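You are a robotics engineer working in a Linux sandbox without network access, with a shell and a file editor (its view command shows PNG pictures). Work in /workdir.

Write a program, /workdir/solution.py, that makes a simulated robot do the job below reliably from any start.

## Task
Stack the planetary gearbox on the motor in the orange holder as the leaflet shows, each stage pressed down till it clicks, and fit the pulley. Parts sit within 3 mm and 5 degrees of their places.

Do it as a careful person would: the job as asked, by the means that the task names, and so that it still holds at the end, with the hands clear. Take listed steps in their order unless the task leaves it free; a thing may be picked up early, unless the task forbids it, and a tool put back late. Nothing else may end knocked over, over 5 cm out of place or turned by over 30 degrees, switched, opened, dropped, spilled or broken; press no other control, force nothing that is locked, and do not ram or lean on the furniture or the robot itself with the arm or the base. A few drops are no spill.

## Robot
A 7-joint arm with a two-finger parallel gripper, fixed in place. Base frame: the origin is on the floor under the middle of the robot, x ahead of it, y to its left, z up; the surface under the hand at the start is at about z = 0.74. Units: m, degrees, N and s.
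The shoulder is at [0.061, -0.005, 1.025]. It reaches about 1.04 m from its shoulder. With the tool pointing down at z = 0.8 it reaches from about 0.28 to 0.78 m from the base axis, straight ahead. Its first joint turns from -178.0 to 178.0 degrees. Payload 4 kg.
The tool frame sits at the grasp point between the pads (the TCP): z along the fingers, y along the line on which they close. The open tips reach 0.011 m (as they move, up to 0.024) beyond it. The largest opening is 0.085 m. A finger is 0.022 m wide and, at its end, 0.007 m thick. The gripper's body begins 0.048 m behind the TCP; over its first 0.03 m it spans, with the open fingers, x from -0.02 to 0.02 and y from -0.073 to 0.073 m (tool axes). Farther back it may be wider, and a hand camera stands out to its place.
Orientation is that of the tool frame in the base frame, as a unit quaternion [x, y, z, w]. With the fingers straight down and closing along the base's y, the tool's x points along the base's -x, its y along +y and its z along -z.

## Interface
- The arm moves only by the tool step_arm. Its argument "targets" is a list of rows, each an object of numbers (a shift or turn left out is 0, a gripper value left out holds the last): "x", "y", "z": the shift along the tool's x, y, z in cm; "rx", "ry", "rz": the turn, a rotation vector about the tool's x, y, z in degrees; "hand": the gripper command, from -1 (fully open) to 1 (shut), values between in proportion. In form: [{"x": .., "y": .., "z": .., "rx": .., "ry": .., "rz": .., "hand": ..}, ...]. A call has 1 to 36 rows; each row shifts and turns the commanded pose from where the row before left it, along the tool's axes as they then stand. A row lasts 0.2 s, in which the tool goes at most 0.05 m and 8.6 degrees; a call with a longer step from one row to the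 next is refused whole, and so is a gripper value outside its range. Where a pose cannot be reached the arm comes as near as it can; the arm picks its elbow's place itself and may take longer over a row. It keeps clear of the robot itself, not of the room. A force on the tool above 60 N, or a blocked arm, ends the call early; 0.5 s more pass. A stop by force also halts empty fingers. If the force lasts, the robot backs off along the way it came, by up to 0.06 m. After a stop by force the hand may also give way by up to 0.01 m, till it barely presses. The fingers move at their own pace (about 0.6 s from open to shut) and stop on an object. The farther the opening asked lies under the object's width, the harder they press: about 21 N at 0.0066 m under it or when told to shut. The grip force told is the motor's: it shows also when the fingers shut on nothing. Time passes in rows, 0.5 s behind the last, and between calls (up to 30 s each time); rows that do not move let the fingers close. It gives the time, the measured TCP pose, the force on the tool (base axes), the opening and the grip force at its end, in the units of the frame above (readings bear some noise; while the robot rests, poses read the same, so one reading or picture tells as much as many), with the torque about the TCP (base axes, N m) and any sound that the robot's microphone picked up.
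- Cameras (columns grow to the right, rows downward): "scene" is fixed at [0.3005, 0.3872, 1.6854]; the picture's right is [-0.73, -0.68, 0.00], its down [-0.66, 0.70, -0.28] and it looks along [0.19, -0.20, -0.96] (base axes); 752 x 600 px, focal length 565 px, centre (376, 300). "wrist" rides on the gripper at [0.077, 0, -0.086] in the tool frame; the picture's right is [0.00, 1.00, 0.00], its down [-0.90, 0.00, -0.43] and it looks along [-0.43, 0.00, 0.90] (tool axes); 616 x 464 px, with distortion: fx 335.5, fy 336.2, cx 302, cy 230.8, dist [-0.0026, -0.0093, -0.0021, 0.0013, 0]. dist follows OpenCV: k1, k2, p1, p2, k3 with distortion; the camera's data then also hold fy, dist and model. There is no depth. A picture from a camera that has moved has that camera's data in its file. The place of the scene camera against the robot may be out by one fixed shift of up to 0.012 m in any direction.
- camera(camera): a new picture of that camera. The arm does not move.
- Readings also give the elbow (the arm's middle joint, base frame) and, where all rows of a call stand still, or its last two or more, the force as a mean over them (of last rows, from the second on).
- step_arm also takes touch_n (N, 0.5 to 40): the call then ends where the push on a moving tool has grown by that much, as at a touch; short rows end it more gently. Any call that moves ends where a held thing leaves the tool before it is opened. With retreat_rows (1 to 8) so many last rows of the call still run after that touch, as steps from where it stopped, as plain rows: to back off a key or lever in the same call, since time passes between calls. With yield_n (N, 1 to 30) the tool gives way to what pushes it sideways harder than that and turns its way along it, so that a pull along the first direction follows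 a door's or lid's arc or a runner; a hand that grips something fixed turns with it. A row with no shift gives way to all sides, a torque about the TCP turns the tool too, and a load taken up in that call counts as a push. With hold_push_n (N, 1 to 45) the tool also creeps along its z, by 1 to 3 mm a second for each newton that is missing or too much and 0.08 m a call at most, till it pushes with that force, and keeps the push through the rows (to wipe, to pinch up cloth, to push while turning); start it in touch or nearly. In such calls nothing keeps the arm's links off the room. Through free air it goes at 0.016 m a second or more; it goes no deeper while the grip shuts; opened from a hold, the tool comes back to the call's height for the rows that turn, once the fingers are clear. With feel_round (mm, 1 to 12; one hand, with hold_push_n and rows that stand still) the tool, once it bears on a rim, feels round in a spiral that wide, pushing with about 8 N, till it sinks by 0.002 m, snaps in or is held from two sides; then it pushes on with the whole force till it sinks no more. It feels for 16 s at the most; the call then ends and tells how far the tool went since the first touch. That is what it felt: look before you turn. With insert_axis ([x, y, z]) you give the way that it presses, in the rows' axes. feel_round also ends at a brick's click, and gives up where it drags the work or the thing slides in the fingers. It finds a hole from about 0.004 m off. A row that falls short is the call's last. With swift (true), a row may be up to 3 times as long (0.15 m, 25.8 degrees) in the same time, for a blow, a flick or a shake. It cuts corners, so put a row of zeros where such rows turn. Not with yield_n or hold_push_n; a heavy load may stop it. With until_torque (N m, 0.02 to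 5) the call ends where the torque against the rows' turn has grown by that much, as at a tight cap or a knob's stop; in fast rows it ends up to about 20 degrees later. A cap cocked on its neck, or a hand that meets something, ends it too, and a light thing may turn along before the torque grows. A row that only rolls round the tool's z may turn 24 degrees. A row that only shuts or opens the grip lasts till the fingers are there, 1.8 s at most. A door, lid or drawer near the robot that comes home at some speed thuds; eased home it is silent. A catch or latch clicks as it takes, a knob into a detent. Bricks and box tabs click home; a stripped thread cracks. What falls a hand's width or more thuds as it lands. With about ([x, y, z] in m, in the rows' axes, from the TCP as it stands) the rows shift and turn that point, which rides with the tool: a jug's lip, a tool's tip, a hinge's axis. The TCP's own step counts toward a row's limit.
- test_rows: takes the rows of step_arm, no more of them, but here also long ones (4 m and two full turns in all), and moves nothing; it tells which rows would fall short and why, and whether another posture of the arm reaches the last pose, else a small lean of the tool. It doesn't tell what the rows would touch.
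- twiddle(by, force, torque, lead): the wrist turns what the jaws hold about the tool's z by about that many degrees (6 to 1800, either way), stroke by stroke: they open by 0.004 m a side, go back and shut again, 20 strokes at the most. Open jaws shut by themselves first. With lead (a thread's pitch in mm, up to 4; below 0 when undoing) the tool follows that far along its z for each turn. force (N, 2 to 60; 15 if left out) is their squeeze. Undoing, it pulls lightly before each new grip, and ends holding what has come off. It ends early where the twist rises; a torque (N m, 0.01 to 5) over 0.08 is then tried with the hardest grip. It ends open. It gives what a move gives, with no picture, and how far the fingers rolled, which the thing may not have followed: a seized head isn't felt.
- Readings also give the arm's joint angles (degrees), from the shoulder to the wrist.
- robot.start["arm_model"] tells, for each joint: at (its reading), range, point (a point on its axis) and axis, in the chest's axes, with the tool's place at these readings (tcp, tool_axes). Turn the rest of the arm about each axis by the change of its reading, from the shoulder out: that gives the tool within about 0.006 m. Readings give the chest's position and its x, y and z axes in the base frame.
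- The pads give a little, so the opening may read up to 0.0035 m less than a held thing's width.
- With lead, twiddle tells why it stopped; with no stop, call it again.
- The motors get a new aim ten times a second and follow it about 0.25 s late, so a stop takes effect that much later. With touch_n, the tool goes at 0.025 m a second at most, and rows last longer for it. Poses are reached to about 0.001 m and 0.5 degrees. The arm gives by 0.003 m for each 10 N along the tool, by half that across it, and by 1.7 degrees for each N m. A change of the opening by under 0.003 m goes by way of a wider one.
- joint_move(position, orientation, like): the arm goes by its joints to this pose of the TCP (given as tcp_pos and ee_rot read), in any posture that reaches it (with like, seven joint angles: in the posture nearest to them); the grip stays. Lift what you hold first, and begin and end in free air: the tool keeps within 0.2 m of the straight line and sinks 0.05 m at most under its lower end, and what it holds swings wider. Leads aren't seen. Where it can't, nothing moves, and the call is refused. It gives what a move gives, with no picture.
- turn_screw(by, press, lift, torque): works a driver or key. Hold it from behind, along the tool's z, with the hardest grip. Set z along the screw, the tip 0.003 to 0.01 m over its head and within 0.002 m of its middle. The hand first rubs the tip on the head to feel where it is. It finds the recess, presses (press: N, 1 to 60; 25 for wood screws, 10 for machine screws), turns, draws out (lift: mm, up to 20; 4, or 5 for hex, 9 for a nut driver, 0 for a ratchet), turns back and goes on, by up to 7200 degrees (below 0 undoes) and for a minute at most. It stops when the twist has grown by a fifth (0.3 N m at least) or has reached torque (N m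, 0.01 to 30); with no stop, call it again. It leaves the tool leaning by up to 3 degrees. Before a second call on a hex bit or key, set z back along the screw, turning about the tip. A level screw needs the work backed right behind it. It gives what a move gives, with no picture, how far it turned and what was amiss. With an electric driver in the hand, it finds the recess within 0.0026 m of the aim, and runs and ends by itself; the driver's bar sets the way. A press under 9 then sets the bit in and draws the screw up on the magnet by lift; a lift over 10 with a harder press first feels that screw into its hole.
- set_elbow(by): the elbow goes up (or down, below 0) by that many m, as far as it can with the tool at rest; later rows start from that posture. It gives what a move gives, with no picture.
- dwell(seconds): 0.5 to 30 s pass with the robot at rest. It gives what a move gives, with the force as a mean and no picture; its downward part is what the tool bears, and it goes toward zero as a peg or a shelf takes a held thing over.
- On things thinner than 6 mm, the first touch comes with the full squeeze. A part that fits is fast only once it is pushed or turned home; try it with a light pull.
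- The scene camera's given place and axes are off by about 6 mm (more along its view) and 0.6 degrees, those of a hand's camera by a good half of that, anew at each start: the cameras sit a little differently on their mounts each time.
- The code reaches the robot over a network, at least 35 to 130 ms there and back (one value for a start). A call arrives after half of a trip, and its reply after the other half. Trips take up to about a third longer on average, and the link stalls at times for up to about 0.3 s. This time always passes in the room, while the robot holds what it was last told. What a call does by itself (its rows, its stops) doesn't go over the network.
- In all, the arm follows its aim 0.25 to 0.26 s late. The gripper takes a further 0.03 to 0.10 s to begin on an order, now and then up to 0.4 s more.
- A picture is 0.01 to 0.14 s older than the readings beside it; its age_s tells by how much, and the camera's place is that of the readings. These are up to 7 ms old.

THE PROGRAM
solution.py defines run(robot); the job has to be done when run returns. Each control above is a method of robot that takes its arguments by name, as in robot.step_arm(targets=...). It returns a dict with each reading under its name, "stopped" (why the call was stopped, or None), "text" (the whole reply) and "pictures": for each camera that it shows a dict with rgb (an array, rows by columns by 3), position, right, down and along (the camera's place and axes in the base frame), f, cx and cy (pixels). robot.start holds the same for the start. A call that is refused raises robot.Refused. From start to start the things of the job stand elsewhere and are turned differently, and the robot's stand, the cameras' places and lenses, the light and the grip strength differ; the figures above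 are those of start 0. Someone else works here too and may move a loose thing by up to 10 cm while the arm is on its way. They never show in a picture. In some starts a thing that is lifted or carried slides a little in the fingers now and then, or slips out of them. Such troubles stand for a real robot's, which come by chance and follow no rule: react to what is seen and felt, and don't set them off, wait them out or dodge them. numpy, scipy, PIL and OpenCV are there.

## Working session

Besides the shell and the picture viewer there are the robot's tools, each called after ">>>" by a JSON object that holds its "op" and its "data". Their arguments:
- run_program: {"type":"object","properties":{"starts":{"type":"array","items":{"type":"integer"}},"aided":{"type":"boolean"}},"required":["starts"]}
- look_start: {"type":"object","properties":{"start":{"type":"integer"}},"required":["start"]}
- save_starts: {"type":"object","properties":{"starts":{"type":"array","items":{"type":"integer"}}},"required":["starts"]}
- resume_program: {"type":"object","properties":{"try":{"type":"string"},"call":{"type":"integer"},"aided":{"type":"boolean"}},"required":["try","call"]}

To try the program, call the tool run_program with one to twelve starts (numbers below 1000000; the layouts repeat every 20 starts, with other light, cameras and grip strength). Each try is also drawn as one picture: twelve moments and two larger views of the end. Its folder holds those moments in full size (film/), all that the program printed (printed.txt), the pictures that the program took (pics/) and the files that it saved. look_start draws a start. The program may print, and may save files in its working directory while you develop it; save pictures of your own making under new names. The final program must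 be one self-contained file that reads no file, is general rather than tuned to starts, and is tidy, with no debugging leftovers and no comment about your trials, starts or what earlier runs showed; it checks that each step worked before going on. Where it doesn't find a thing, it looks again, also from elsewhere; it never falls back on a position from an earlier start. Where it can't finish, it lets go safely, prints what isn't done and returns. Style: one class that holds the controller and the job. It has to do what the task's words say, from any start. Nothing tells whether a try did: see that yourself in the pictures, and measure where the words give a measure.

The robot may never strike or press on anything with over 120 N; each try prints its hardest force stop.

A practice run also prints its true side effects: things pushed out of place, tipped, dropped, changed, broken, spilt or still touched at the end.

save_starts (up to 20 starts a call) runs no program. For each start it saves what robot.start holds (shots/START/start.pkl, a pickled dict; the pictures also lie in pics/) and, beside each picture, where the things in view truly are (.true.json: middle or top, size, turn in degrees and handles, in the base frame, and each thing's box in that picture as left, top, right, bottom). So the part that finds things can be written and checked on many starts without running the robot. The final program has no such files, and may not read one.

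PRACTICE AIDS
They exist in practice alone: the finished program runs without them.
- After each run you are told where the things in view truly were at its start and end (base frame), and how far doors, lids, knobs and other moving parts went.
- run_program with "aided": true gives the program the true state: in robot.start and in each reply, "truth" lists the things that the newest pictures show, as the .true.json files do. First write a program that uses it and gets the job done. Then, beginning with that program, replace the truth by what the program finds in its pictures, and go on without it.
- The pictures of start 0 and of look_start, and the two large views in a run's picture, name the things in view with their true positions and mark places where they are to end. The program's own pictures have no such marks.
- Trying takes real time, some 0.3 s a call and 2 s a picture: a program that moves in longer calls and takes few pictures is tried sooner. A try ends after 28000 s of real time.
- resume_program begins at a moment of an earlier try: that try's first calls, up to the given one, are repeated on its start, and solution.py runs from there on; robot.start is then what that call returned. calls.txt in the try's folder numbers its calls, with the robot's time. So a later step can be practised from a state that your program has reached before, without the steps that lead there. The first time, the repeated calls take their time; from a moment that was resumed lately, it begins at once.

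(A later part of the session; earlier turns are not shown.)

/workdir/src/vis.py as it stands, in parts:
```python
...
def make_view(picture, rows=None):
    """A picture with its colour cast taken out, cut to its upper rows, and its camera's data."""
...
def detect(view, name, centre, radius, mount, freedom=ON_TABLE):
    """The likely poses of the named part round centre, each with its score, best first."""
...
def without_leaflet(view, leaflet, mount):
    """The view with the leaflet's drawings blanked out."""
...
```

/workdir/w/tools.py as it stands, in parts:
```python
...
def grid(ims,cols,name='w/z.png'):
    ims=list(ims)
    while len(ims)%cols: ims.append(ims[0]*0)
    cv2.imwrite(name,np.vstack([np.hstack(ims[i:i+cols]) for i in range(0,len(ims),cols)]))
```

```bash
cd /workdir && cat src/job.py
```

```text
# ---------------------------------------------------------------- hand and arm

ORDER = ("blue stage", "red stage", "output stage", "pulley")
LOOSE = ORDER + ("green stage",)
TABLE_GUESS = 0.74
SHOULDER = np.array([0.06, 0.0, 1.025])
ARM_REACH, ARM_INNER, WRIST_TO_TCP = 0.725, 0.24, 0.31
FULL_OPENING = 0.085
GAP = 0.016
LOOKOUT = 0.35
ATTEMPTS = 10
LEANS = (-30, -15, 0, 20, 40, 55)
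FREE_ROWS, ROWS_OVER_PART = 272, 220
BESIDE = pose([-0.05, 0, 0])
RISE = {"blue stage": 0.0200, "red stage": 0.0203, "output stage": 0.0203, "pulley": 0.0210}
ENTRY = {"blue stage": PIN, "red stage": PIN, "output stage": PIN, "pulley": SHAFT - 0.003}
CROWN = {"blue stage": PIN, "red stage": PIN, "green stage": PIN, "output stage": SHAFT, "pulley": 0.0}
CALIBRATION_VIEWS = ((120, 0.06, 0.05, (0, 0)), (70, 0.09, 0.02, (18, 0)), (30, 0.05, 0.04, (0, 0)),
                     (0, 0.09, 0.04, (0, -15)), (-60, 0.06, 0.05, (0, 0)), (-70, 0.09, 0.02, (-18, 0)),
                     (-130, 0.05, 0.04, (0, 0)))
FLIP = np.diag([1.0, -1.0, -1.0, 1.0])


def tool_down(position, heading):
    """The tool pointing down, with its camera side towards heading."""
    return pose(position, heading) @ FLIP


def tool_leaning(point, heading, lean, width):
    """The tool with its camera side raised by lean, and its finger tips just past point."""
    tool = tool_down(point, heading) @ nudge(np.radians([0, 0, 0, 0, lean, 0]))
    return tool @ pose([0, 0, 0.006 - tip_reach(width)])


def lean_to_right(lean, tilt):
    """For a part taken with that lean of the tool and that tilt towards the camera side: the lean
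    with which to set it down, and a cost of the tilt that is left. From 50 degrees it falls upright."""
    for cost, rest, slack in ((0, 0, 50), (1, 90 * np.sign(tilt), 8)):
        final = np.clip(lean + tilt - rest, LEANS[0], LEANS[-1])
        left = abs(lean + tilt - rest - final)
        if left <= slack:
            return final, cost + 0.5 * left / slack
    return lean, 2


def azimuth(position):
    return np.degrees(np.arctan2(position[1] - SHOULDER[1], position[0] - SHOULDER[0]))


def roll_of(tool):
    """The last joint's angle for a tool that points down, with the elbow up."""
    return wrap(yaw_of(tool) - azimuth(tool[:3, 3]))


def roll_cost(tool):
    """The room that is worth giving up to spare the last joint this roll."""
    roll = abs(roll_of(tool))
    return (2e-5 + 1e-4 * abs(tool[2, 0])) * roll + 3e-4 * max(0, roll - 135) + (roll > 165)


def in_reach(tool):
    """The tool's pose, drawn in or pushed out from the shoulder as far as the arm's reach asks."""
    wrist = tool[:3, 3] - WRIST_TO_TCP * tool[:3, 2] - SHOULDER
    radius = norm(wrist[:2])
    allowed = np.clip(radius, ARM_INNER, np.sqrt(max(ARM_REACH ** 2 - wrist[2] ** 2, ARM_INNER ** 2)))
    return pose(np.r_[wrist[:2] * (allowed / radius - 1), 0]) @ tool


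def tip_reach(opening):
    """How far the finger tips reach beyond the TCP."""
    return 0.05715 * np.sqrt(1 - (opening / 0.1143 - 0.087) ** 2) - 0.0330


def box_points(xs, ys, zs, step=0.012):
    axes = [np.linspace(a, b, int(np.ceil(abs(b - a) / step)) + 1) for a, b in (xs, ys, zs)]
    return np.stack(np.meshgrid(*axes), -1).reshape(-1, 3)


def hand_points(opening):
    """Points that fill the fingers, the gripper and its camera, in the tool's frame."""
    inner, tip = opening / 2, tip_reach(opening)
    finger = np.vstack([box_points((-0.011, 0.011), (inner, inner + 0.008), (tip - 0.038, tip), 0.008),
                        box_points((-0.016, 0.016), (inner, inner + 0.027), (-0.048, tip - 0.038)),
                        box_points((-0.02, 0.02), (0, 0.064 + 0.11 * opening), (-0.095, -0.048))])
    body = [[0.045 * np.cos(a), 0.045 * np.sin(a), z] for a in np.arange(16) * np.pi / 8
            for z in np.arange(-0.085, -0.3, -0.02)]
    return np.vstack([finger, finger * [1, -1, 1], body,
                      box_points((0.06, 0.105), (-0.018, 0.018), (-0.12, -0.074), 0.02),
                      box_points((0.04, 0.08), (-0.047, 0.047), (-0.19, -0.14), 0.025),
                      box_points((-0.07, -0.04), (-0.018, 0.018), (-0.15, -0.10), 0.02)])


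def block_distance(points, top, half, corner):
    """Distance of points from an upright block with round corners that reaches down from the pose top."""
    local = apply(inv(top), points)
    beyond = np.abs(local[..., :2]) - (half - corner)
    sideways = norm(np.maximum(beyond, 0), axis=-1) + np.minimum(beyond.max(-1), 0) - corner
    return np.maximum(sideways, local[..., 2])


def leaflet_distance(points, leaflet):
    x, y, z = np.moveaxis(apply(inv(leaflet), points), -1, 0)
    front = z * LEAFLET_SLOPE[1] - y * LEAFLET_SLOPE[2]
    return np.max([front, np.abs(x) - LEAFLET_HALF, z - LEAFLET_LENGTH * LEAFLET_SLOPE[2], y - 0.2], axis=0)


def line(start, end, step, turn):
    """Poses along the straight way from start to end, at most step and turn apart."""
    shift, rotation = end[:3, 3] - start[:3, 3], twist_of(inv(start) @ end)[3:]
    count = int(np.ceil(max(norm(shift) / step, np.degrees(norm(rotation)) / turn, 1e-9)))
    return [pose(shift * t) @ start @ nudge(np.r_[0, 0, 0, rotation * t]) for t in np.arange(1, count + 1) / count]


def sweep(start, end, step, turn):
    """Like line, but round the shoulder, and turning the way that keeps the last joint in its range."""
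    def polar(T):
        return np.array([norm(T[:2, 3] - SHOULDER[:2]), azimuth(T[:3, 3]), T[2, 3], roll_of(T)])

    def lean(T):
        return twist_of(inv(tool_down(T[:3, 3], yaw_of(T))) @ T)

    a, b = polar(start), polar(end)
    length = norm([b[0] - a[0], np.radians(b[1] - a[1]) * max(a[0], b[0]), b[2] - a[2]])
    angle = abs(b[1] + b[3] - a[1] - a[3]) + np.degrees(norm(lean(end) - lean(start)))
    count = int(np.ceil(max(length / step, angle / turn, 1e-9)))
    poses = []
    for t in np.arange(1, count + 1) / count:
        radius, around, z, roll = a + t * (b - a)
        position = apply(pose([*SHOULDER[:2], z], around), np.array([radius, 0, 0]))
        poses.append(tool_down(position, around + roll) @ nudge(lean(start) + t * (lean(end) - lean(start))))
    return poses


class Trouble(Exception):
    """A step did not work."""


class GearboxJob:
    """Finds the parts, stacks them on the motor and checks each one."""

    def __init__(self, robot):
        self.robot = robot
        self.sounds = []
        self.read(robot.start)
        self.mount = np.eye(4)
        self.table = TABLE_GUESS
        self.motor = self.leaflet = None
        self.parts = {}
        self.fitted = []
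        self.spots = []
        self.held = self.grip = self.home = self.seat = None
        self.lost = False

    # ------------------------------------------------------------------ motion

    def listen(self, reply):
        for text in reply.get("text", "").splitlines():
            if text.startswith("heard:"):
                self.sounds += text[len("heard:"):].replace(",", " ").split()
        return reply

    def read(self, reply):
        self.tool = pose(reply["tcp_pos"])
        self.tool[:3, :3] = Rotation.from_quat(reply["ee_rot"]).as_matrix()
        self.opening = reply["width"]
        return self.listen(reply)

    def step(self, rows, **options):
        return self.read(self.robot.step_arm(targets=rows, **options))["stopped"]

    def rows_through(self, poses):
        twists = [twist_of(inv(a) @ b) for a, b in zip([self.tool, *poses], poses)]
        return [dict(zip(("x", "y", "z", "rx", "ry", "rz"), np.r_[100 * twist[:3], np.degrees(twist[3:])].tolist()))
                for twist in twists]

    def follow(self, poses, **options):
        """Runs through the poses and comes to rest; gives why it was stopped, or None."""
        poses = [T for a, b in zip([self.tool, *poses], poses) for T in line(a, b, 0.048, 8.4)]
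        rows = self.rows_through(poses) + [{}] * 2
        for first in range(0, len(rows), 36):
            stopped = self.step(rows[first:first + 36], **options)
            if stopped:
                return stopped
        return None

    def reachable(self, target):
        rows = self.rows_through(sweep(self.tool, target, 0.06, 15))
        return "fall short" not in self.robot.test_rows(targets=rows)["text"]

    def glide(self, target, step=0.015, **options):
        """Goes straight to the target; a stop on the way is trouble."""
        stopped = self.follow(line(self.tool, target, step, 5), **options)
        if stopped:
            raise Trouble(stopped)

    def touch(self, target, force, step=0.001):
        """Goes slowly towards the target until it meets that force, and tells if it did."""
        return bool(self.follow(line(self.tool, target, step, 5), touch_n=force))

    def lift(self, height, step=0.01):
        self.glide(in_reach(above(self.tool, height)), step)

    def miss(self, target):
        """How far the tool is off the target: sideways, along its axis and in angle."""
        twist = twist_of(inv(target) @ self.tool)
        return norm(twist[:2]), abs(twist[2]), np.degrees(norm(twist[3:]))

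    def settle(self, target, within, tries=4):
        """Corrects the tool's pose until it is within that distance of the target, sideways."""
        for _ in range(tries):
            sideways, along, angle = self.miss(target)
            if sideways < within and along < 0.001 and angle < 0.6:
                break
            self.glide(target, 0.006)

    def open_to(self, opening):
        self.step([{"hand": float(np.clip(1 - 2 * opening / FULL_OPENING, -1, 1))}])

    def stack_top(self):
        """Pose of the top face of the uppermost part that is fitted, or of the motor."""
        return above(self.motor, sum(RISE[name] for name in self.fitted))

    def clearance(self, tools, opening, ignore=()):
        """The least distance between the hand, with what it holds, and the things around."""
        points = hand_points(opening)
        if self.held:
            points = np.vstack([points, apply(self.grip, SOLIDS[self.held]["hull"])])
        points = np.array([apply(T, points) for T in tools])
        blocks = [(above(T, CROWN[name]), MODELS[name]["width"] / 2, 0.021 if name == "pulley" else 0.006)
                  for name, T in self.parts.items() if name not in ignore]
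        if self.motor is not None and "stack" not in ignore:
            foot = above(self.motor, -MODELS["motor"]["height"])
            blocks += [(above(foot, 0.047), 0.039, 0.039), (above(self.stack_top(), PIN), 0.033, 0.033)]
            blocks += [(foot @ pose([side, 0, 0.01]), 0.011, 0.0) for side in (-0.05, 0.05)]
            if self.fitted[-1:] == ["output stage"]:
                blocks.append((above(self.stack_top(), SHAFT), 0.008, 0.008))
        distances = [block_distance(points, *block).min() for block in blocks]
        if self.leaflet is not None:
            distances.append(leaflet_distance(points, self.leaflet).min())
        return min(distances, default=1.0)

    def route(self, target, height, step):
        """The way up to that height, across, and down to the target."""
        up, over = (in_reach(above(T, max(0, height - T[2, 3]))) for T in (self.tool, target))
        rise = line(self.tool, up, step, 7) if height > self.tool[2, 3] + 0.001 else []
        sink = line(over, target, step, 7) if height > target[2, 3] + 0.001 else []
        across = [in_reach(T) for T in sweep(up if rise else self.tool, over if sink else target, step, 7)]
        return rise, across, sink

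    def travel(self, target):
        """Goes to the target by the lowest way that keeps clear of everything."""
        margin = min(0.02, self.clearance([self.tool], self.opening), self.clearance([target], self.opening)) - 0.002
        for height in self.table + np.arange(0.07, LOOKOUT + 0.03, 0.02):
            if self.clearance(self.route(target, height, 0.012)[1], self.opening) > margin:
                break
        stopped = self.follow(sum(self.route(target, height, 0.025 if self.held else 0.035), []))
        if stopped or self.miss(target)[0] > 0.02:
            raise Trouble(stopped or "the arm fell short of its aim")

    def carry(self, target):
        """Takes the held part to the target, low over the table for as long as the way is clear."""
        level = above(target, min(0, self.tool[2, 3] - target[2, 3]))
        way = [in_reach(T) for T in sweep(self.tool, level, 0.025, 7)]
        stopped = self.follow(list(itertools.takewhile(lambda T: self.clearance([T], self.opening) > 0.02, way)))
        if stopped:
            raise Trouble(stopped)
        self.travel(target)

    def take_posture(self, target):
        """Brings the arm above the leaflet's height, and then to the target with the elbow up."""
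        self.lift(max(0, self.table + LOOKOUT + 0.02 - self.tool[2, 3]), 0.03)
        like = [azimuth(target[:3, 3]), 30, 0, 55, 0, 95, roll_of(target)]
        try:
            self.read(self.robot.joint_move(position=target[:3, 3].tolist(), like=[float(a) for a in like],
                                            orientation=Rotation.from_matrix(target[:3, :3]).as_quat().tolist()))
        except self.robot.Refused:
            self.travel(target)

    # ----------------------------------------------------------------- looking

    def look(self, rows=None, camera="wrist"):
        return make_view(self.listen(self.robot.camera(camera=camera))["pictures"][camera], rows)

    def table_view(self):
        return without_leaflet(self.look(FREE_ROWS), self.leaflet, self.mount)

    def view_pose(self, point, heading, height, ahead, lean=(0, 0), room=0.008):
        """A tool pose that has point that far ahead of the TCP, on the camera's side, and at least
        that far below it."""
        target = tool_down(point, heading) @ nudge(np.radians([0, 0, 0, *lean, 0])) @ pose([-ahead, 0, -height])
        while self.clearance([in_reach(target)], self.opening) < room:
            target = above(target, 0.01)
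        return in_reach(target)

    def lookout(self, place, roll):
        return in_reach(tool_down([*place[:2], self.table + LOOKOUT], azimuth(place) + roll))

    def note_parts(self, view, centre, radius, names):
        """Notes the poses of those named parts that the view shows upright on the table, and gives their names."""
        seen = []
        for name in names:
            found = detect(view, name, [*centre[:2], self.table + MODELS[name]["height"]], radius, self.mount)
            if found and found[0][0] > MODELS[name]["sure"]:
                self.parts[name] = found[0][1]
                seen.append(name)
        return seen

    def survey(self):
        """Finds the motor, the leaflet and the loose parts from above, and gives the views."""
        scene = make_view(self.robot.start["pictures"]["scene"])
        places = orange_places(scene, self.table + 0.03)[:2] + [apply(pose(SHOULDER, a), [0.5, 0, 0]) for a in (0, -45, 45, -90, 90)]
        for place in places:
            self.take_posture(self.lookout(place, 0))
< truncated lines 316-383 >
...2, 3], floor]
                score, T = fit_solid(self.views_round(foot), name, foot, self.mount)
                if score > 0.58:
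                    return T
        return None

    def views_round(self, point):
        """Slanting views of a point from three sides."""
        views = []
        for heading in azimuth(point) + np.array([110, 0, -110]):
            self.travel(self.view_pose(apply(pose(point, heading), [0, 0.11, 0]), heading, 0.14, 0.03, room=0.02))
            views.append(self.table_view())
        return views

    def loose(self):
        return [name for name in LOOSE if name not in self.fitted]

    # ----------------------------------------------------------------- picking

    def strain(self, tool, opening, ignore):
        """How badly the tool's pose, and the way to it along its axis, suit the room and the arm:
        over 1 where it cannot be done."""
        tools = [tool @ pose([0, 0, -back]) for back in (0, 0.02, 0.04, 0.06)]
        room = self.clearance(tools, opening, ignore) - 10 * max(norm(in_reach(T) - T) for T in tools[:3])
        return 0.02 - min(room, 0.02) + roll_cost(tool) + (room < 0.001)

    def grasp_for(self, name):
        """The tool pose with the most room for taking the upright part."""
        width, part = MODELS[name]["width"], self.parts[name]
        place = [*part[:2, 3], self.table + 0.004 + tip_reach(width)]
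        return min((tool_down(place, yaw_of(part) + turn) for turn in range(0, 360, 15 if name == "pulley" else 90)),
                   key=lambda grasp: self.strain(grasp, width + GAP, [name]))

    def close_view(self, name, height, ahead):
        """Looks at a loose part from near by, and notes its pose and those of its neighbours."""
        centre = self.parts[name][:3, 3]
        self.travel(self.view_pose(centre, yaw_of(self.grasp_for(name)), height, ahead))
        view = self.table_view()
        if name not in self.note_parts(view, centre, 0.15, self.loose()):
            raise Trouble(f"the {name} is not where it was")
        return view

    def pick(self, name):
        model = MODELS[name]
        self.open_to(model["width"] + GAP)
        views = [self.close_view(name, 0.07, 0.055), self.close_view(name, 0.055, 0.02)]
        self.parts[name], clarity = keyed(views[1:], name, self.parts[name], self.mount)
        if clarity < 0.25:
            raise Trouble(f"the turn of the {name} is not clear")
        grasp = self.grasp_for(name)
        if self.strain(grasp, model["width"] + GAP, [name]) > 1:
            self.lay_out(name, self.parts[name])
            raise Trouble(f"the {name} had to be moved out of a tight place")
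        self.travel(in_reach(above(grasp, 0.03)))
        self.settle(in_reach(above(grasp, 0.03)), 0.0015)
        self.glide(grasp, 0.005, touch_n=6)
        self.settle(grasp, 0.001)
        if self.miss(grasp)[0] > 0.005 or self.locate(self.look(), model, self.parts[name], 0.003, ON_TABLE) is None:
            raise Trouble(f"the {name} is not between the fingers")
        self.take(name, self.parts[name])

    def take(self, name, T):
        """Shuts the fingers on the part at the pose T, and lifts it."""
        self.open_to(0)
        if abs(self.opening - MODELS[name]["width"]) > 0.004:
            self.open_to(FULL_OPENING)
            raise Trouble(f"the fingers missed the {name}")
        del self.parts[name]
        self.held, self.home, self.grip = name, T, inv(self.tool) @ T
        self.lift(0.05, 0.01)

    def locate(self, view, model, T, within, freedom, heights=(0,)):
        """The pose that the view shows of a part expected near the pose T, or None."""
        near = spread(within, 0.001)
        T = search([view], model, [above(S, z) for S in shifted(T, near, near, [0]) for z in heights], self.mount)
        (T,), _, shares = fit([view], [model], [T], self.mount, freedom)
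        return T if shares[0, 0] > 0.6 else None

    def measure_grip(self, view):
        """Measures how the held part sits between the fingers."""
        model = MODELS[self.held]
        slides = [nudge(np.r_[x, 0, z, 0, np.radians(lean), 0]) @ self.grip
                  for x in spread(0.008, 0.001) for z in spread(0.008, 0.001) for lean in spread(9, 3)]
        T = search([view], model, [self.tool @ T for T in slides], self.mount)
        (T,), _, shares = fit([view], [model], [T], self.mount, np.array([0.01, 0.01, 0.01, 0.1, 0.1, 0.2]))
        if shares[0, 0] < 0.6:
            raise Trouble(f"the {self.held} does not sit in the fingers as it should")
        self.grip = inv(self.tool) @ T

    def let_go(self):
        self.open_to(MODELS[self.held]["width"] + GAP)
        self.held = None

    def put_back(self):
        """Sets the held part down where it was taken."""
        name, target = self.held, self.home @ inv(self.grip)
        self.travel(in_reach(above(target, 0.02)))
        self.touch(above(target, -0.003), 4, 0.002)
        self.let_go()
        self.parts[name], self.seat = self.home, None

    # ----------------------------------------------------------------- turning

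    def over_table(self, tool, points):
        """The tool's pose at the height where the lowest of the points clears the table."""
        return above(tool, self.table + 0.003 - apply(tool, points)[:, 2].min())

    def grasp_to_right(self, name, T, ignore):
        """The grasp from which the part at the pose T can be turned farthest towards upright,
        and the lean with which to set it down."""
        width, plans = MODELS[name]["width"], []
        for axis, side, lean in itertools.product(T[:3, :2].T, (-90, 90), LEANS):
            heading = np.degrees(np.arctan2(axis[1], axis[0])) + side
            grasp = tool_leaning((T @ SOLIDS[name]["middle"])[:3, 3], heading, lean, width)
            grasp = max(grasp, self.over_table(grasp, hand_points(width)), key=lambda tool: tool[2, 3])
            ahead, _, up = (pose([0, 0, 0], -heading) @ T)[:3, 2]
            final, cost = lean_to_right(lean, np.degrees(np.arctan2(ahead, up)))
            if abs(axis[2]) < 0.4:
                plans.append((0.05 * cost + 1e-4 * abs(lean) + self.strain(grasp, width + GAP, ignore), grasp, final))
        for cost, grasp, final in sorted(plans, key=lambda plan: plan[0]):
            if cost < 1 and self.reachable(grasp):
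                return grasp, final
        raise Trouble(f"the hand cannot get at the {name}")

    def free_spot(self, lean):
        """The tool pose for setting the held part down with that lean, or else with less, at a spot
        that also leaves room to lean either way in taking it again."""
        width = MODELS[self.held]["width"]
        points = np.vstack([hand_points(width), apply(self.grip, SOLIDS[self.held]["hull"])])
        stands = [(spot, azimuth(spot) + roll) for spot in self.spots for roll in range(-90, 91, 30)]

        def puts(lean):
            return [self.over_table(tool_leaning([*spot, 0], heading, lean, width), points) for spot, heading in stands]

        def strains(lean):
            return np.array([self.strain(put, width + GAP, []) for put in puts(lean)])

        later = np.minimum(strains(LEANS[0]), 0.05) + np.minimum(strains(LEANS[-1]), 0.05)
        later += [0.03 * norm(spot - self.tool[:2, 3]) for spot, _ in stands]
        for share in (1, 0.5, 0):
            for cost, put in sorted(zip(2 * strains(share * lean) + later, puts(share * lean)), key=lambda item: item[0]):
                if cost < 1 and self.reachable(put):
                    return put
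        raise Trouble(f"there is no room to set the {self.held} down")

    def lay_out(self, name, T):
        """Moves a part that lies badly to a free spot, and turns it as far towards upright as the hand can."""
        middle = (T @ SOLIDS[name]["middle"])[:3, 3]
        ignore = [name, "stack"] if middle[2] > self.motor[2, 3] else [name]
        grasp, lean = self.grasp_to_right(name, T, ignore)
        self.parts[name] = pose(middle + [0, 0, 0.02])
        self.open_to(MODELS[name]["width"] + GAP + 0.006)
        self.travel(grasp @ pose([0, 0, -0.05]))
        self.settle(grasp @ pose([0, 0, -0.05]), 0.0015)
        self.glide(grasp, 0.005, touch_n=6)
        self.take(name, T)
        self.home = self.free_spot(lean) @ self.grip
        self.put_back()
        self.glide(self.tool @ pose([0, 0, -0.05]))

    # ----------------------------------------------------------------- fitting

    def seat_for(self, name):
        """The pose in which the held part belongs: of its like turns the handiest."""
        def merit(seat):
            tool = above(seat, 0.03) @ inv(self.grip)
            return min(self.clearance([tool, tool @ BESIDE], self.opening, ["stack"]), 0.02) - roll_cost(tool)

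        turns = range(0, 360, 60 if name == "pulley" else 180)
        return max((self.stack_top() @ pose([0, 0, RISE[name]], turn) for turn in turns), key=merit)

    def present(self, name):
        """Holds the part beside the stack, and measures both in one view to learn the part's seat."""
        self.carry(above(self.seat_for(name), ENTRY[name] + 0.02) @ inv(self.grip) @ BESIDE)
        view = self.look()
        self.measure_grip(view)
        top = self.locate(dict(view, rgb=view["rgb"][:ROWS_OVER_PART]), MODELS[["motor", *self.fitted][-1]],
                          self.stack_top(), 0.004, ON_TABLE)
        if top is None:
            raise Trouble("the top of the stack is not where it was")
        self.motor = pose([*top[:2, 3], self.motor[2, 3]], yaw_of(top))
        self.seat = self.seat_for(name)

    def engage(self, name):
        """Lowers the held part until the pins or the shaft are well inside it, but not home.
        Where it comes down on their tips, it is lifted and tried a little to the side."""
        entry = ENTRY[name]
        for attempt in range(16):
            if attempt % 8 == 0:
                self.present(name)
                self.travel(above(self.seat, entry + 0.008) @ inv(self.grip))
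            self.measure_grip(self.look())
            aside = 0.0003 * np.sqrt(max(attempt - 2, 0)) * np.exp(2.4j * attempt)
            aim = self.seat @ pose([aside.real, aside.imag, 0]) @ inv(self.grip)
            self.settle(above(aim, entry + 0.002), 0.0004)
            self.glide(above(aim, entry - 0.0035), 0.002)
            if name == "pulley":
                self.touch(above(aim, 0.005), 4, 0.002)
            if self.tool[2, 3] - aim[2, 3] < entry - (0.007 if name == "pulley" else 0.0024):
                return
            self.lift(0.006)
        raise Trouble(f"the {name} does not go on")

    def inspect(self, name, play):
        """The part's pose if it stands level over its seat, at most play above it; else None."""
        self.open_to(MODELS[name]["width"] + GAP)
        model = PULLEY_ON_SHAFT if name == "pulley" else MODELS[name]
        for height, ahead in ((0.04, 0), (0.05, 0.03)):
            self.glide(self.view_pose(self.seat[:3, 3], yaw_of(self.tool), max(CROWN[name], play) + height, ahead, room=0))
            T = self.locate(self.look(), model, self.seat, 0.002, FREE, np.arange(0, play, 0.001))
            if T is not None:
                off = twist_of(inv(self.seat) @ T)
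                if norm(off[:2]) < 0.003 and abs(off[2]) < play and np.degrees(norm(off[3:5])) < 5:
                    return T
        return None

    def press(self, name, T):
        """Presses the part at the pose T with the finger tips, and tells if it went home: a stage
        in its middle, till it clicks; the pulley on both sides of the shaft."""
        self.open_to(0.018 if name == "pulley" else 0)
        home = tool_down(above(self.seat, CROWN[name] + tip_reach(self.opening))[:3, 3], yaw_of(self.tool))
        self.settle(above(home, max(T[2, 3] - self.seat[2, 3], 0.005 * (name == "pulley")) + 0.006), 0.0015)
        for force in (8, 15, 25):
            self.touch(above(home, -0.012), force)
            seated = self.tool[2, 3] - home[2, 3] < 0.002 and (name == "pulley" or "snap" in self.sounds)
            if seated:
                break
        self.lift(0.015)
        return seated

    def fetch(self, name):
        """Brings the part from the table and lets go of it on the pins or the shaft."""
        self.seat = None
        if (self.lost or name not in self.parts) and not any(self.find(name) for _ in range(4)):
            raise Trouble(f"the {name} does not come upright")
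        self.pick(name)
        self.engage(name)
        self.let_go()

    def fit_part(self, name):
        """Does what is left to do for the part, from wherever it is. A stage that has clicked is never gripped."""
        play = ENTRY[name] + 0.003 if name == "pulley" else 0.005
        T = None if self.seat is None else self.inspect(name, play)
        if T is None and "snap" not in self.sounds:
            self.fetch(name)
            T = self.inspect(name, play)
        if T is None:
            raise Trouble(f"the {name} is not over its seat")
        if not self.press(name, T):
            if "snap" not in self.sounds:
                self.lay_out(name, T)
            raise Trouble(f"the {name} did not go home")
        if self.inspect(name, 0.003) is None:
            raise Trouble(f"the {name} is not on its seat")
        self.fitted.append(name)
        self.seat, self.lost = None, False
        self.sounds = [sound for sound in self.sounds if sound != "snap"]

    # --------------------------------------------------------------------- job

    def free_hand(self):
        """Sets down what the hand still holds, and draws it back."""
        name, self.lost = self.held, True
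        if name and abs(self.opening - MODELS[name]["width"]) < 0.004:
            self.lift(0.03)
            self.put_back()
        elif name:
            self.parts[name] = pose([*self.tool[:2, 3], self.table + MODELS[name]["height"]])
            self.let_go()
        self.glide(in_reach(self.tool @ pose([0, 0, -0.05])))

    def insist(self, action, attempts):
        """Tries the action until it works, freeing the hand in between; tells whether it worked."""
        for attempt in range(attempts):
            try:
                if attempt:
                    self.free_hand()
                action()
                return True
            except (Trouble, self.robot.Refused) as trouble:
                print(f"Trouble: {trouble}")
        return False

    def run(self):
        if self.insist(lambda: self.calibrate(self.survey()), 3):
            self.lost = False
            for name in ORDER:
                if not self.insist(lambda: self.fit_part(name), ATTEMPTS):
                    break
        self.insist(self.free_hand, 3)
        if "pop" in self.sounds:
            print("Not sure: a latch was heard to let go.")
        missing = [name for name in ORDER if name not in self.fitted]
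        print("Not fitted: " + ", ".join(missing) if missing else "The gearbox is stacked and the pulley is fitted.")
```

```bash
cd /workdir && cat src/trace.py src/dev.py src/end.py src/exp7.py w/dev.sh w/sum.sh; ls runs | tail -15
```

```text
import sys, time
DEG = np.array([1e3,1e3,1e3,57.3,57.3,57.3])
def tilt_of(T): return np.degrees(np.arccos(np.clip(T[2,2],-1,1)))
class DevJob(GearboxJob):
    def read(s, r): s.reply = r; return super().read(r)
    def say(s, *a): print('%3d %5.1f' % (s.robot.n, s.reply['t']), *a)
    def tr(s, name):
        k = {'pulley': 'toothed pulley', 'motor': 'arm motor', 'output stage': 'output stage'}.get(name, name.replace(' stage', ' gear stage'))
        x = s.robot.truth.get(k); return x and (x['centre'], x['yaw'], x['tilt'])
    def calibrate(s, v):
        s.say('survey', s.reply['joint angles'], list(s.parts)); super().calibrate(v); s.say('calib', twist_of(s.mount)*1000, round(s.table, 5), s.motor[:2,3]*1000, round(yaw_of(s.motor),1), s.tr('motor'))
    def measure_grip(s, v):
        b = s.grip; super().measure_grip(v)
        d = (s.grip - b)[:3,3]*1000; r = twist_of(s.grip @ inv(b))[3:]*57.3
        if norm(d) > 0.8 or norm(r) > 0.8: s.say(' grip', s.grip[:3,3]*1000, 'moved', d, r)
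    def pick(s, name):
        s.say('pick', name); super().pick(name); s.say(' picked roll %.0f force %.0f' % (roll_of(s.tool), s.reply['finger_force']), s.reply['joint angles'])
    def present(s, name):
        b = s.motor; super().present(name); s.say(' present roll %.0f' % roll_of(s.tool), (twist_of(inv(b) @ s.motor)*DEG)[[0,1,5]])
    def lift(s, h, *a):
        if h == 0.006: s.pos('  miss')
        super().lift(h, *a)
    def pos(s, tag):
        R = s.seat[:3,:3].T; s.say(tag, twist_of(inv(s.seat) @ s.tool @ s.grip)*DEG, 'F', R @ s.reply.get('mean force', s.reply['force']))
    def engage(s, name):
        super().engage(name); s.pos('  IN  ')
    def locate(s, v, model, T0, *a):
        T = super().locate(v, model, T0, *a); s.say('  locate', None if T is None else twist_of(inv(T0) @ T)*DEG); return T
    def inspect(s, name, play):
        r = super().inspect(name, play); s.say(' inspect', r is not None, s.tr(name)); return r
    def touch(s, target, force, *a):
        r = super().touch(target, force, *a); s.say('  touch', force, r, round((s.tool[2,3] - target[2,3])*1000, 1)); return r
    def free_hand(s, *a):
        s.say('RECOVER', s.opening, s.tool[:3,3]*1000); return super().free_hand(*a)
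    def find(s, name):
        r = super().find(name); s.say('found', r, name, s.parts[name][:3,3]*1000, s.tr(name)); return r
    def lay_out(s, name, T):
        s.say('LAY OUT', name, (T @ pose([0,0,(CROWN[name]-MODELS[name]['height'])/2]))[:3,3]*1000, round(tilt_of(T)), s.tr(name), [(round(float(a),2), round(tilt_of(b))) for a,b in DEBUG]); super().lay_out(name, T)
    def grasp_to_right(s, *a):
        g, f = super().grasp_to_right(*a); s.say('  grasp roll %.0f lean %.0f -> %.0f' % (roll_of(g), np.degrees(np.arcsin(g[2,0])), f)); return g, f
    def take(s, *a):
        s.say('  take', s.reply['joint angles'], s.reply['force']); super().take(*a)
    def put_back(s):
        super().put_back(); s.say('  put', s.tool[:3,3]*1000, 'roll %.0f' % roll_of(s.tool), s.reply['joint angles'], s.reply['force'])
def run(robot):
    spy = Spy(robot); spy.quiet = True; j = DevJob(spy); spy.job = j
    out = []
    class Tee:
        def write(s, t): out.append(t)
        def flush(s): pass
    real = sys.stdout; sys.stdout = Tee()
    try: MAIN(j)
    except Exception: traceback.print_exc(file=sys.stdout)
    sys.stdout = real; text = ''.join(out); open('trace.txt', 'w').write(text)
    L = text.split('\n')
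    print('misses', text.count('miss ['), 'layouts', text.count('LAY OUT'), 'sounds', [l.split('heard: ')[1] for l in L if 'heard: ' in l])
    print('\n'.join(l[:110] for l in L if l.startswith(('Trouble', 'Stopped', 'Not', 'The', 'Trace')) or 'Error' in l))
    pickle.dump(spy.log, open('log.pkl', 'wb'))
def MAIN(j): j.run()


# ======================= DEV ONLY
import pickle, traceback
np.set_printoptions(precision=2, suppress=True, linewidth=170)
class Spy:
    def __init__(s, robot):
        s.r = robot; s.start = robot.start; s.Refused = robot.Refused; s.log = []; s.last = robot.start; s.truth = {}; s.n = 0; s.quiet = False; s.job = None
        s.eat(robot.start)
    def eat(s, r):
        for x in r.get('truth') or []: s.truth[x['name']] = x
    def __getattr__(s, name):
        def f(**kw):
            r = getattr(s.r, name)(**kw); s.eat(r); s.n += 1
            if name == 'camera':
                j = s.job
                st = sys._getframe(1); names = []
                while st is not None and len(names) < 4: names.append(st.f_code.co_name); st = st.f_back
                s.log.append((names[1] + '/' + names[2], dict(pictures=r['pictures'], truth=r.get('truth'), tool=j.tool.copy(), mount=j.mount.copy(), held=j.held,
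                    grip=getattr(j, 'grip', None), motor=j.motor, parts=dict(j.parts), fitted=list(j.fitted), leaflet=j.leaflet, table=j.table, n=s.n, width=j.opening)))
            elif 'text' in r:
                extra = [l for l in r['text'].split('\n') if not l.startswith(('t:', 'tcp_pos', 'ee_rot', 'force', 'mean force', 'wrist_torque', 'width', 'finger_force', 'joint', 'elbow', 'chest'))]
                if s.quiet: extra = [l for l in extra if 'heard' in l]
                if extra: print('   [%d t=%.1f]' % (s.n, r.get('t', -1)), ' | '.join(extra))
            return r
        return f
import sys


def run(robot):
    GearboxJob(robot).run()
def MAIN(j):
    """drop each part once on purpose"""
    rng = np.random.default_rng(int(abs(j.tool[0,3])*1e5))
    dropped = set(); real = j.present
    def present(name):
        real(name)
        if name in dropped: return
        dropped.add(name); kind = rng.integers(3)
        if kind == 0: j.glide(j.tool @ pose([-0.03, 0, 0]) @ nudge(np.r_[0,0,0,rng.normal(0,0.15,2),0]))
        if kind == 1: j.glide(j.tool @ pose([rng.uniform(-0.01, 0.02), 0, 0]))
        if kind == 2: j.travel(above(j.seat, ENTRY[name] + 0.006) @ pose([*rng.normal(0, 0.002, 2), 0]) @ inv(j.grip))
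        j.say('== DROP', name, kind); j.open_to(MODELS[name]['width'] + 0.008); j.step([{}] * 3)
        raise Trouble('dropped on purpose')
    j.present = present
    j.run()
cat src/vis.py src/job.py src/dev.py src/trace.py > solution.py
for d in runs/$1_start*; do echo "== $d"; grep -E "DROP|LAY OUT|Trouble|found|grasp roll|heard|Not |The |Error|inspect False" $d/trace.txt | grep -v "on purpose\|heard: snap$\|found False" | cut -c1-${2:-160}; done
018_start14
019_start12
020_start0
020_start1
020_start12
020_start14
021_start0
021_start1
021_start12
021_start13
021_start14
021_start16
021_start17
021_start18
021_start19
```

```bash
cd /workdir && sed -n 310,386p src/job.py; cat w/tools.py
```

```text
    def survey(self):
        """Finds the motor, the leaflet and the loose parts from above, and gives the views."""
        scene = make_view(self.robot.start["pictures"]["scene"])
        places = orange_places(scene, self.table + 0.03)[:2] + [apply(pose(SHOULDER, a), [0.5, 0, 0]) for a in (0, -45, 45, -90, 90)]
        for place in places:
            self.take_posture(self.lookout(place, 0))
            views = [self.look(FREE_ROWS)]
            found = [item for holder in orange_places(views[0], self.table + 0.03)[:2]
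                     for item in detect(views[0], "motor", [*holder[:2], self.table + MODELS["motor"]["height"]], 0.06,
                                        self.mount, UPRIGHT * [1, 1, 0.03, 1, 1, 1]) if item[0] > MODELS["motor"]["sure"]]
            if found:
                break
        else:
            raise Trouble("the motor in the orange holder was not found")
        self.motor = max(found, key=lambda item: item[0])[1]
        for roll in (-50, 50):
            self.travel(self.lookout(self.motor[:3, 3], roll))
            views.append(self.look(FREE_ROWS))
        self.leaflet, _ = find_leaflet([scene] + views, np.r_[self.motor[:2, 3], self.table])
        for view in views:
            self.note_parts(without_leaflet(view, self.leaflet, self.mount), self.motor[:3, 3], 0.42,
                            [name for name in LOOSE if name not in self.parts])
        return views

    def calibrate(self, views):
        """Views the motor from all round to learn how the camera sits on the hand, and the motor's exact pose."""
        centre = self.motor[:3, 3]
        for roll, height, ahead, lean in CALIBRATION_VIEWS:
            self.travel(self.view_pose(centre, azimuth(centre) + roll, height, ahead, lean, 0.02))
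            views.append(self.look(FREE_ROWS))
        names = ["motor", *self.parts]
        poses, self.mount, shares = fit(views, [MODELS[name] for name in names], [self.motor, *self.parts.values()],
                                        self.mount, UPRIGHT, np.r_[[0.004] * 3, [0.007] * 3], (12, 8, 6, 4, 3, 2, 2, 2))
        if np.median(shares[0]) < 0.55:
            raise Trouble("the views of the motor do not agree")
        self.parts = dict(zip(names[1:], poses[1:]))
        self.motor, _ = keyed(views[-len(CALIBRATION_VIEWS):], "motor", poses[0], self.mount)
        self.table = self.motor[2, 3] - MODELS["motor"]["height"]
        on_table = [T[:2, 3] for T in poses] + [apply(self.leaflet, [x, 0, 0])[:2] for x in (-0.2, 0.2)]
        self.spots = [(a + b) / 2 for a, b in itertools.combinations_with_replacement(on_table, 2)]

    def find(self, name):
        """Seeks a loose part from above, first where it was last, and notes the others on the way.
        Tells whether it stands upright; if it lay any other way, it has been turned."""
        places = [self.parts.pop(name)[:3, 3]] if name in self.parts else []
        places += [self.motor[:3, 3]] + [apply(self.leaflet, [x, -0.2, 0]) for x in (-0.22, 0.22)]
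        self.take_posture(self.lookout(places[0], 0))
        for place in places:
            views = []
            for roll in (0, -100, 100):
                self.travel(self.lookout(place, roll))
                views.append(self.table_view())
                if name in self.note_parts(views[-1], place, 0.35, self.loose()):
                    return True
            T = self.find_tumbled(name, views, place)
            if T is not None:
                self.lay_out(name, T)
                return False
        raise Trouble(f"the {name} was not found")

    def find_tumbled(self, name, views, place):
        """The pose of the part if it lies in any way round that place, on the table or else on the stack."""
        others = [T[:2, 3] for T in (self.motor, *self.parts.values())]
        feet = [np.r_[blob[:2], self.table]
                for blob in blobs(views, SOLIDS[name], np.r_[place[:2], self.table + 0.015], 0.3, self.mount, 12)
                if norm(others - blob[:2], axis=1).min() > 0.025 and norm(blob[:2] - SHOULDER[:2]) > ARM_INNER
                and leaflet_distance(blob, self.leaflet) > 0][:5]
        found = sorted(((*fit_solid(views, name, foot, self.mount), self.table) for foot in feet), key=lambda item: -item[0])
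        if name != "pulley" and norm(place[:2] - self.motor[:2, 3]) < 0.06:
            foot = above(self.stack_top(), 0.003)[:3, 3]
            found.append((*fit_solid(views, name, foot, self.mount), foot[2]))
        for score, T, floor in found:
            if score > 0.45:
                foot = np.r_[(T @ SOLIDS[name]["middle"])[:2, 3], floor]
                score, T = fit_solid(self.views_round(foot), name, foot, self.mount)
                if score > 0.58:
                    return T
import sys,pickle; sys.path.insert(0,'src')
from vis import *
np.set_printoptions(precision=3,suppress=True,linewidth=160)
def rect(v,mount,P,half=0.035,n=420,z=0):
    g=(np.arange(n)-(n-1)/2)*2*half/n; X=np.stack([*np.meshgrid(g,-g),np.full((n,n),z)],-1)
    return np.nan_to_num(sample(v['rgb'],project(v,apply(inv(v['T']@mount)@P,X)))).clip(0,255).astype(np.uint8)[:,:,::-1].copy()
def overlay(v,model,C,n=420,half=0.04,meas=True):
    c=project(v,C[:3,3]); s=v['f'][0]*half/C[2,3]; k=n/2/s
    M=np.array([[k,0,n/2-k*c[0]],[0,k,n/2-k*c[1]]])
    im=cv2.warpAffine(v['rgb'].clip(0,255).astype(np.uint8)[:,:,::-1],M,(n,n),flags=cv2.INTER_CUBIC).copy()
    e=visible_edges(model,C)
    for p in project(v,apply(C,e[:,:3])): cv2.circle(im,tuple(np.round((M@[*p,1])*16).astype(int)),16,(0,255,0),-1,cv2.LINE_AA,4)
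    return im
def grid(ims,cols,name='w/z.png'):
    ims=list(ims)
    while len(ims)%cols: ims.append(ims[0]*0)
    cv2.imwrite(name,np.vstack([np.hstack(ims[i:i+cols]) for i in range(0,len(ims),cols)]))
```

```bash
cd /workdir && cut -c1-170 runs/021_start13/trace.txt | head -40; ls runs/021_start13 runs/021_start13/pics | head -60
```

```text
  7  15.3 survey [-36.8, 31.4, -9.6, 56.4, 5.2, 92.4, 46.4] ['blue stage', 'red stage', 'output stage', 'pulley', 'green stage']
 21  43.2 calib [-0.45 -2.55  2.49 -3.93  5.42 -0.87] 0.73932 [ 510.   -282.94] 44.6 ([0.509, -0.283, 0.785], -135.0, 0)
 21  43.2 pick blue stage
Trouble: the blue stage is not where it was
 24  53.8 RECOVER 0.0662 [ 372.6 -432.3  829.7]
 29  64.8 found True blue stage [ 423.14 -412.71  759.4 ] ([0.422, -0.413, 0.753], 22.0, 0)
 29  64.8 pick blue stage
Trouble: the blue stage is not where it was
 32  71.4 RECOVER 0.0666 [ 370.  -433.7  829.1]
 37  82.6 found True blue stage [ 423.09 -412.76  759.41] ([0.422, -0.413, 0.753], 22.0, 0)
 37  82.6 pick blue stage
Trouble: the blue stage is not where it was
 40  89.0 RECOVER 0.0666 [ 371.9 -432.4  829.1]
 45 100.2 found True blue stage [ 423.1 -412.6  759.4] ([0.422, -0.413, 0.753], 22.0, 0)
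 45 100.2 pick blue stage
Trouble: the blue stage is not where it was
 48 106.8 RECOVER 0.0666 [ 371.9 -434.1  831.3]
 53 118.0 found True blue stage [ 423.17 -412.65  759.39] ([0.422, -0.413, 0.753], 22.0, 0)
 53 118.0 pick blue stage
Trouble: the blue stage is not where it was
 56 124.5 RECOVER 0.0663 [ 372.9 -434.9  828.8]
 61 135.8 found True blue stage [ 423.2  -412.75  759.4 ] ([0.422, -0.413, 0.753], 22.0, 0)
 61 135.8 pick blue stage
Trouble: the blue stage is not where it was
 64 143.1 RECOVER 0.0666 [ 370.5 -431.8  830.8]
 69 154.3 found True blue stage [ 423.14 -412.53  759.41] ([0.422, -0.413, 0.753], 22.0, 0)
 69 154.3 pick blue stage
Trouble: the blue stage is not where it was
 72 161.1 RECOVER 0.0665 [ 374.2 -433.6  831.1]
 77 172.3 found True blue stage [ 422.96 -412.67  759.41] ([0.422, -0.413, 0.753], 22.0, 0)
 77 172.3 pick blue stage
Trouble: the blue stage is not where it was
 80 179.3 RECOVER 0.0666 [ 371.9 -432.4  829.6]
 85 190.7 found True blue stage [ 423.05 -412.66  759.42] ([0.422, -0.413, 0.753], 22.0, 0)
 85 190.7 pick blue stage
Trouble: the blue stage is not where it was
 88 197.8 RECOVER 0.066 [ 373.1 -433.6  826.2]
 93 208.9 found True blue stage [ 423.41 -412.78  759.41] ([0.422, -0.413, 0.753], 22.0, 0)
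 93 208.9 pick blue stage
Trouble: the blue stage is not where it was
runs/021_start13:
calls.txt
film
film.png
log.pkl
pics
printed.txt
solution.py
trace.txt

runs/021_start13/pics:
000_scene.json
000_scene.png
000_wrist.json
000_wrist.png
004_wrist.json
004_wrist.png
006_wrist.json
006_wrist.png
009_wrist.json
009_wrist.png
012_wrist.json
012_wrist.png
014_wrist.json
014_wrist.png
017_wrist.json
017_wrist.png
019_wrist.json
019_wrist.png
022_wrist.json
022_wrist.png
024_wrist.json
024_wrist.png
027_wrist.json
027_wrist.png
031_wrist.json
031_wrist.png
038_wrist.json
038_wrist.png
042_wrist.json
042_wrist.png
049_wrist.json
049_wrist.png
053_wrist.json
053_wrist.png
060_wrist.json
060_wrist.png
064_wrist.json
064_wrist.png
070_wrist.json
070_wrist.png
074_wrist.json
074_wrist.png
080_wrist.json
080_wrist.png
084_wrist.json
084_wrist.png
090_wrist.json
090_wrist.png
093_wrist.json
```

```bash
cd /workdir && cat > w/d.py <<'E'
import sys,pickle; sys.path.insert(0,'w')
from tools import *
L=pickle.load(open(sys.argv[1]+'/log.pkl','rb'))
ims=[]
for k,(tag,d) in enumerate(L):
    if tag.startswith('table_view/close_view') and len(ims)<6:
        v=make_view(d['pictures']['wrist'],272); w=without_leaflet(v,d['leaflet'],d['mount'])
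        name=sys.argv[2]
        c=d['parts'][name][:3,3]
        f=detect(w,name,[*c[:2],d['table']+0.02],0.15,d['mount'])
        f2=detect(v,name,[*c[:2],d['table']+0.02],0.15,d['mount'])
        print(k,d['n'],c,d['tool'][:3,3],[(round(s,2),T[:3,3]) for s,T in f],'|',[(round(s,2),T[:3,3]) for s,T in f2])
        ims.append(np.nan_to_num(w['rgb']).clip(0,255).astype(np.uint8)[:,:,::-1])
grid(ims,2)
E
python3 w/d.py runs/021_start13 "blue stage"
```

```text
10 24 [ 0.423 -0.412  0.76 ] [ 0.373 -0.432  0.83 ] [(np.float64(0.14), array([ 0.42 , -0.412,  0.759]))] | [(np.float64(0.96), array([ 0.423, -0.413,  0.759])), (np.float64(0.08), array([ 0.447, -0.508,  0.759]))]
12 32 [ 0.423 -0.413  0.759] [ 0.37  -0.434  0.829] [(np.float64(0.19), array([ 0.417, -0.415,  0.759]))] | [(np.float64(0.97), array([ 0.423, -0.413,  0.759])), (np.float64(0.05), array([ 0.449, -0.481,  0.759]))]
14 40 [ 0.423 -0.413  0.759] [ 0.372 -0.432  0.829] [(np.float64(0.12), array([ 0.417, -0.415,  0.759]))] | [(np.float64(0.98), array([ 0.423, -0.413,  0.759])), (np.float64(0.09), array([ 0.446, -0.503,  0.759])), (np.float64(0.04), array([ 0.448, -0.481,  0.759]))]
16 48 [ 0.423 -0.413  0.759] [ 0.372 -0.434  0.831] [(np.float64(0.18), array([ 0.414, -0.416,  0.759]))] | [(np.float64(0.99), array([ 0.423, -0.413,  0.759])), (np.float64(0.09), array([ 0.446, -0.503,  0.759])), (np.float64(0.07), array([ 0.448, -0.478,  0.759]))]
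18 56 [ 0.423 -0.413  0.759] [ 0.373 -0.435  0.829] [(np.float64(0.14), array([ 0.42 , -0.412,  0.759]))] | [(np.float64(0.97), array([ 0.423, -0.413,  0.759])), (np.float64(0.1), array([ 0.446, -0.511,  0.759])), (np.float64(0.05), array([ 0.449, -0.478,  0.759]))]
20 64 [ 0.423 -0.413  0.759] [ 0.37  -0.432  0.831] [(np.float64(0.2), array([ 0.417, -0.416,  0.759]))] | [(np.float64(0.99), array([ 0.423, -0.413,  0.759])), (np.float64(0.09), array([ 0.447, -0.5  ,  0.759])), (np.float64(0.05), array([ 0.448, -0.48 ,  0.759]))]
```

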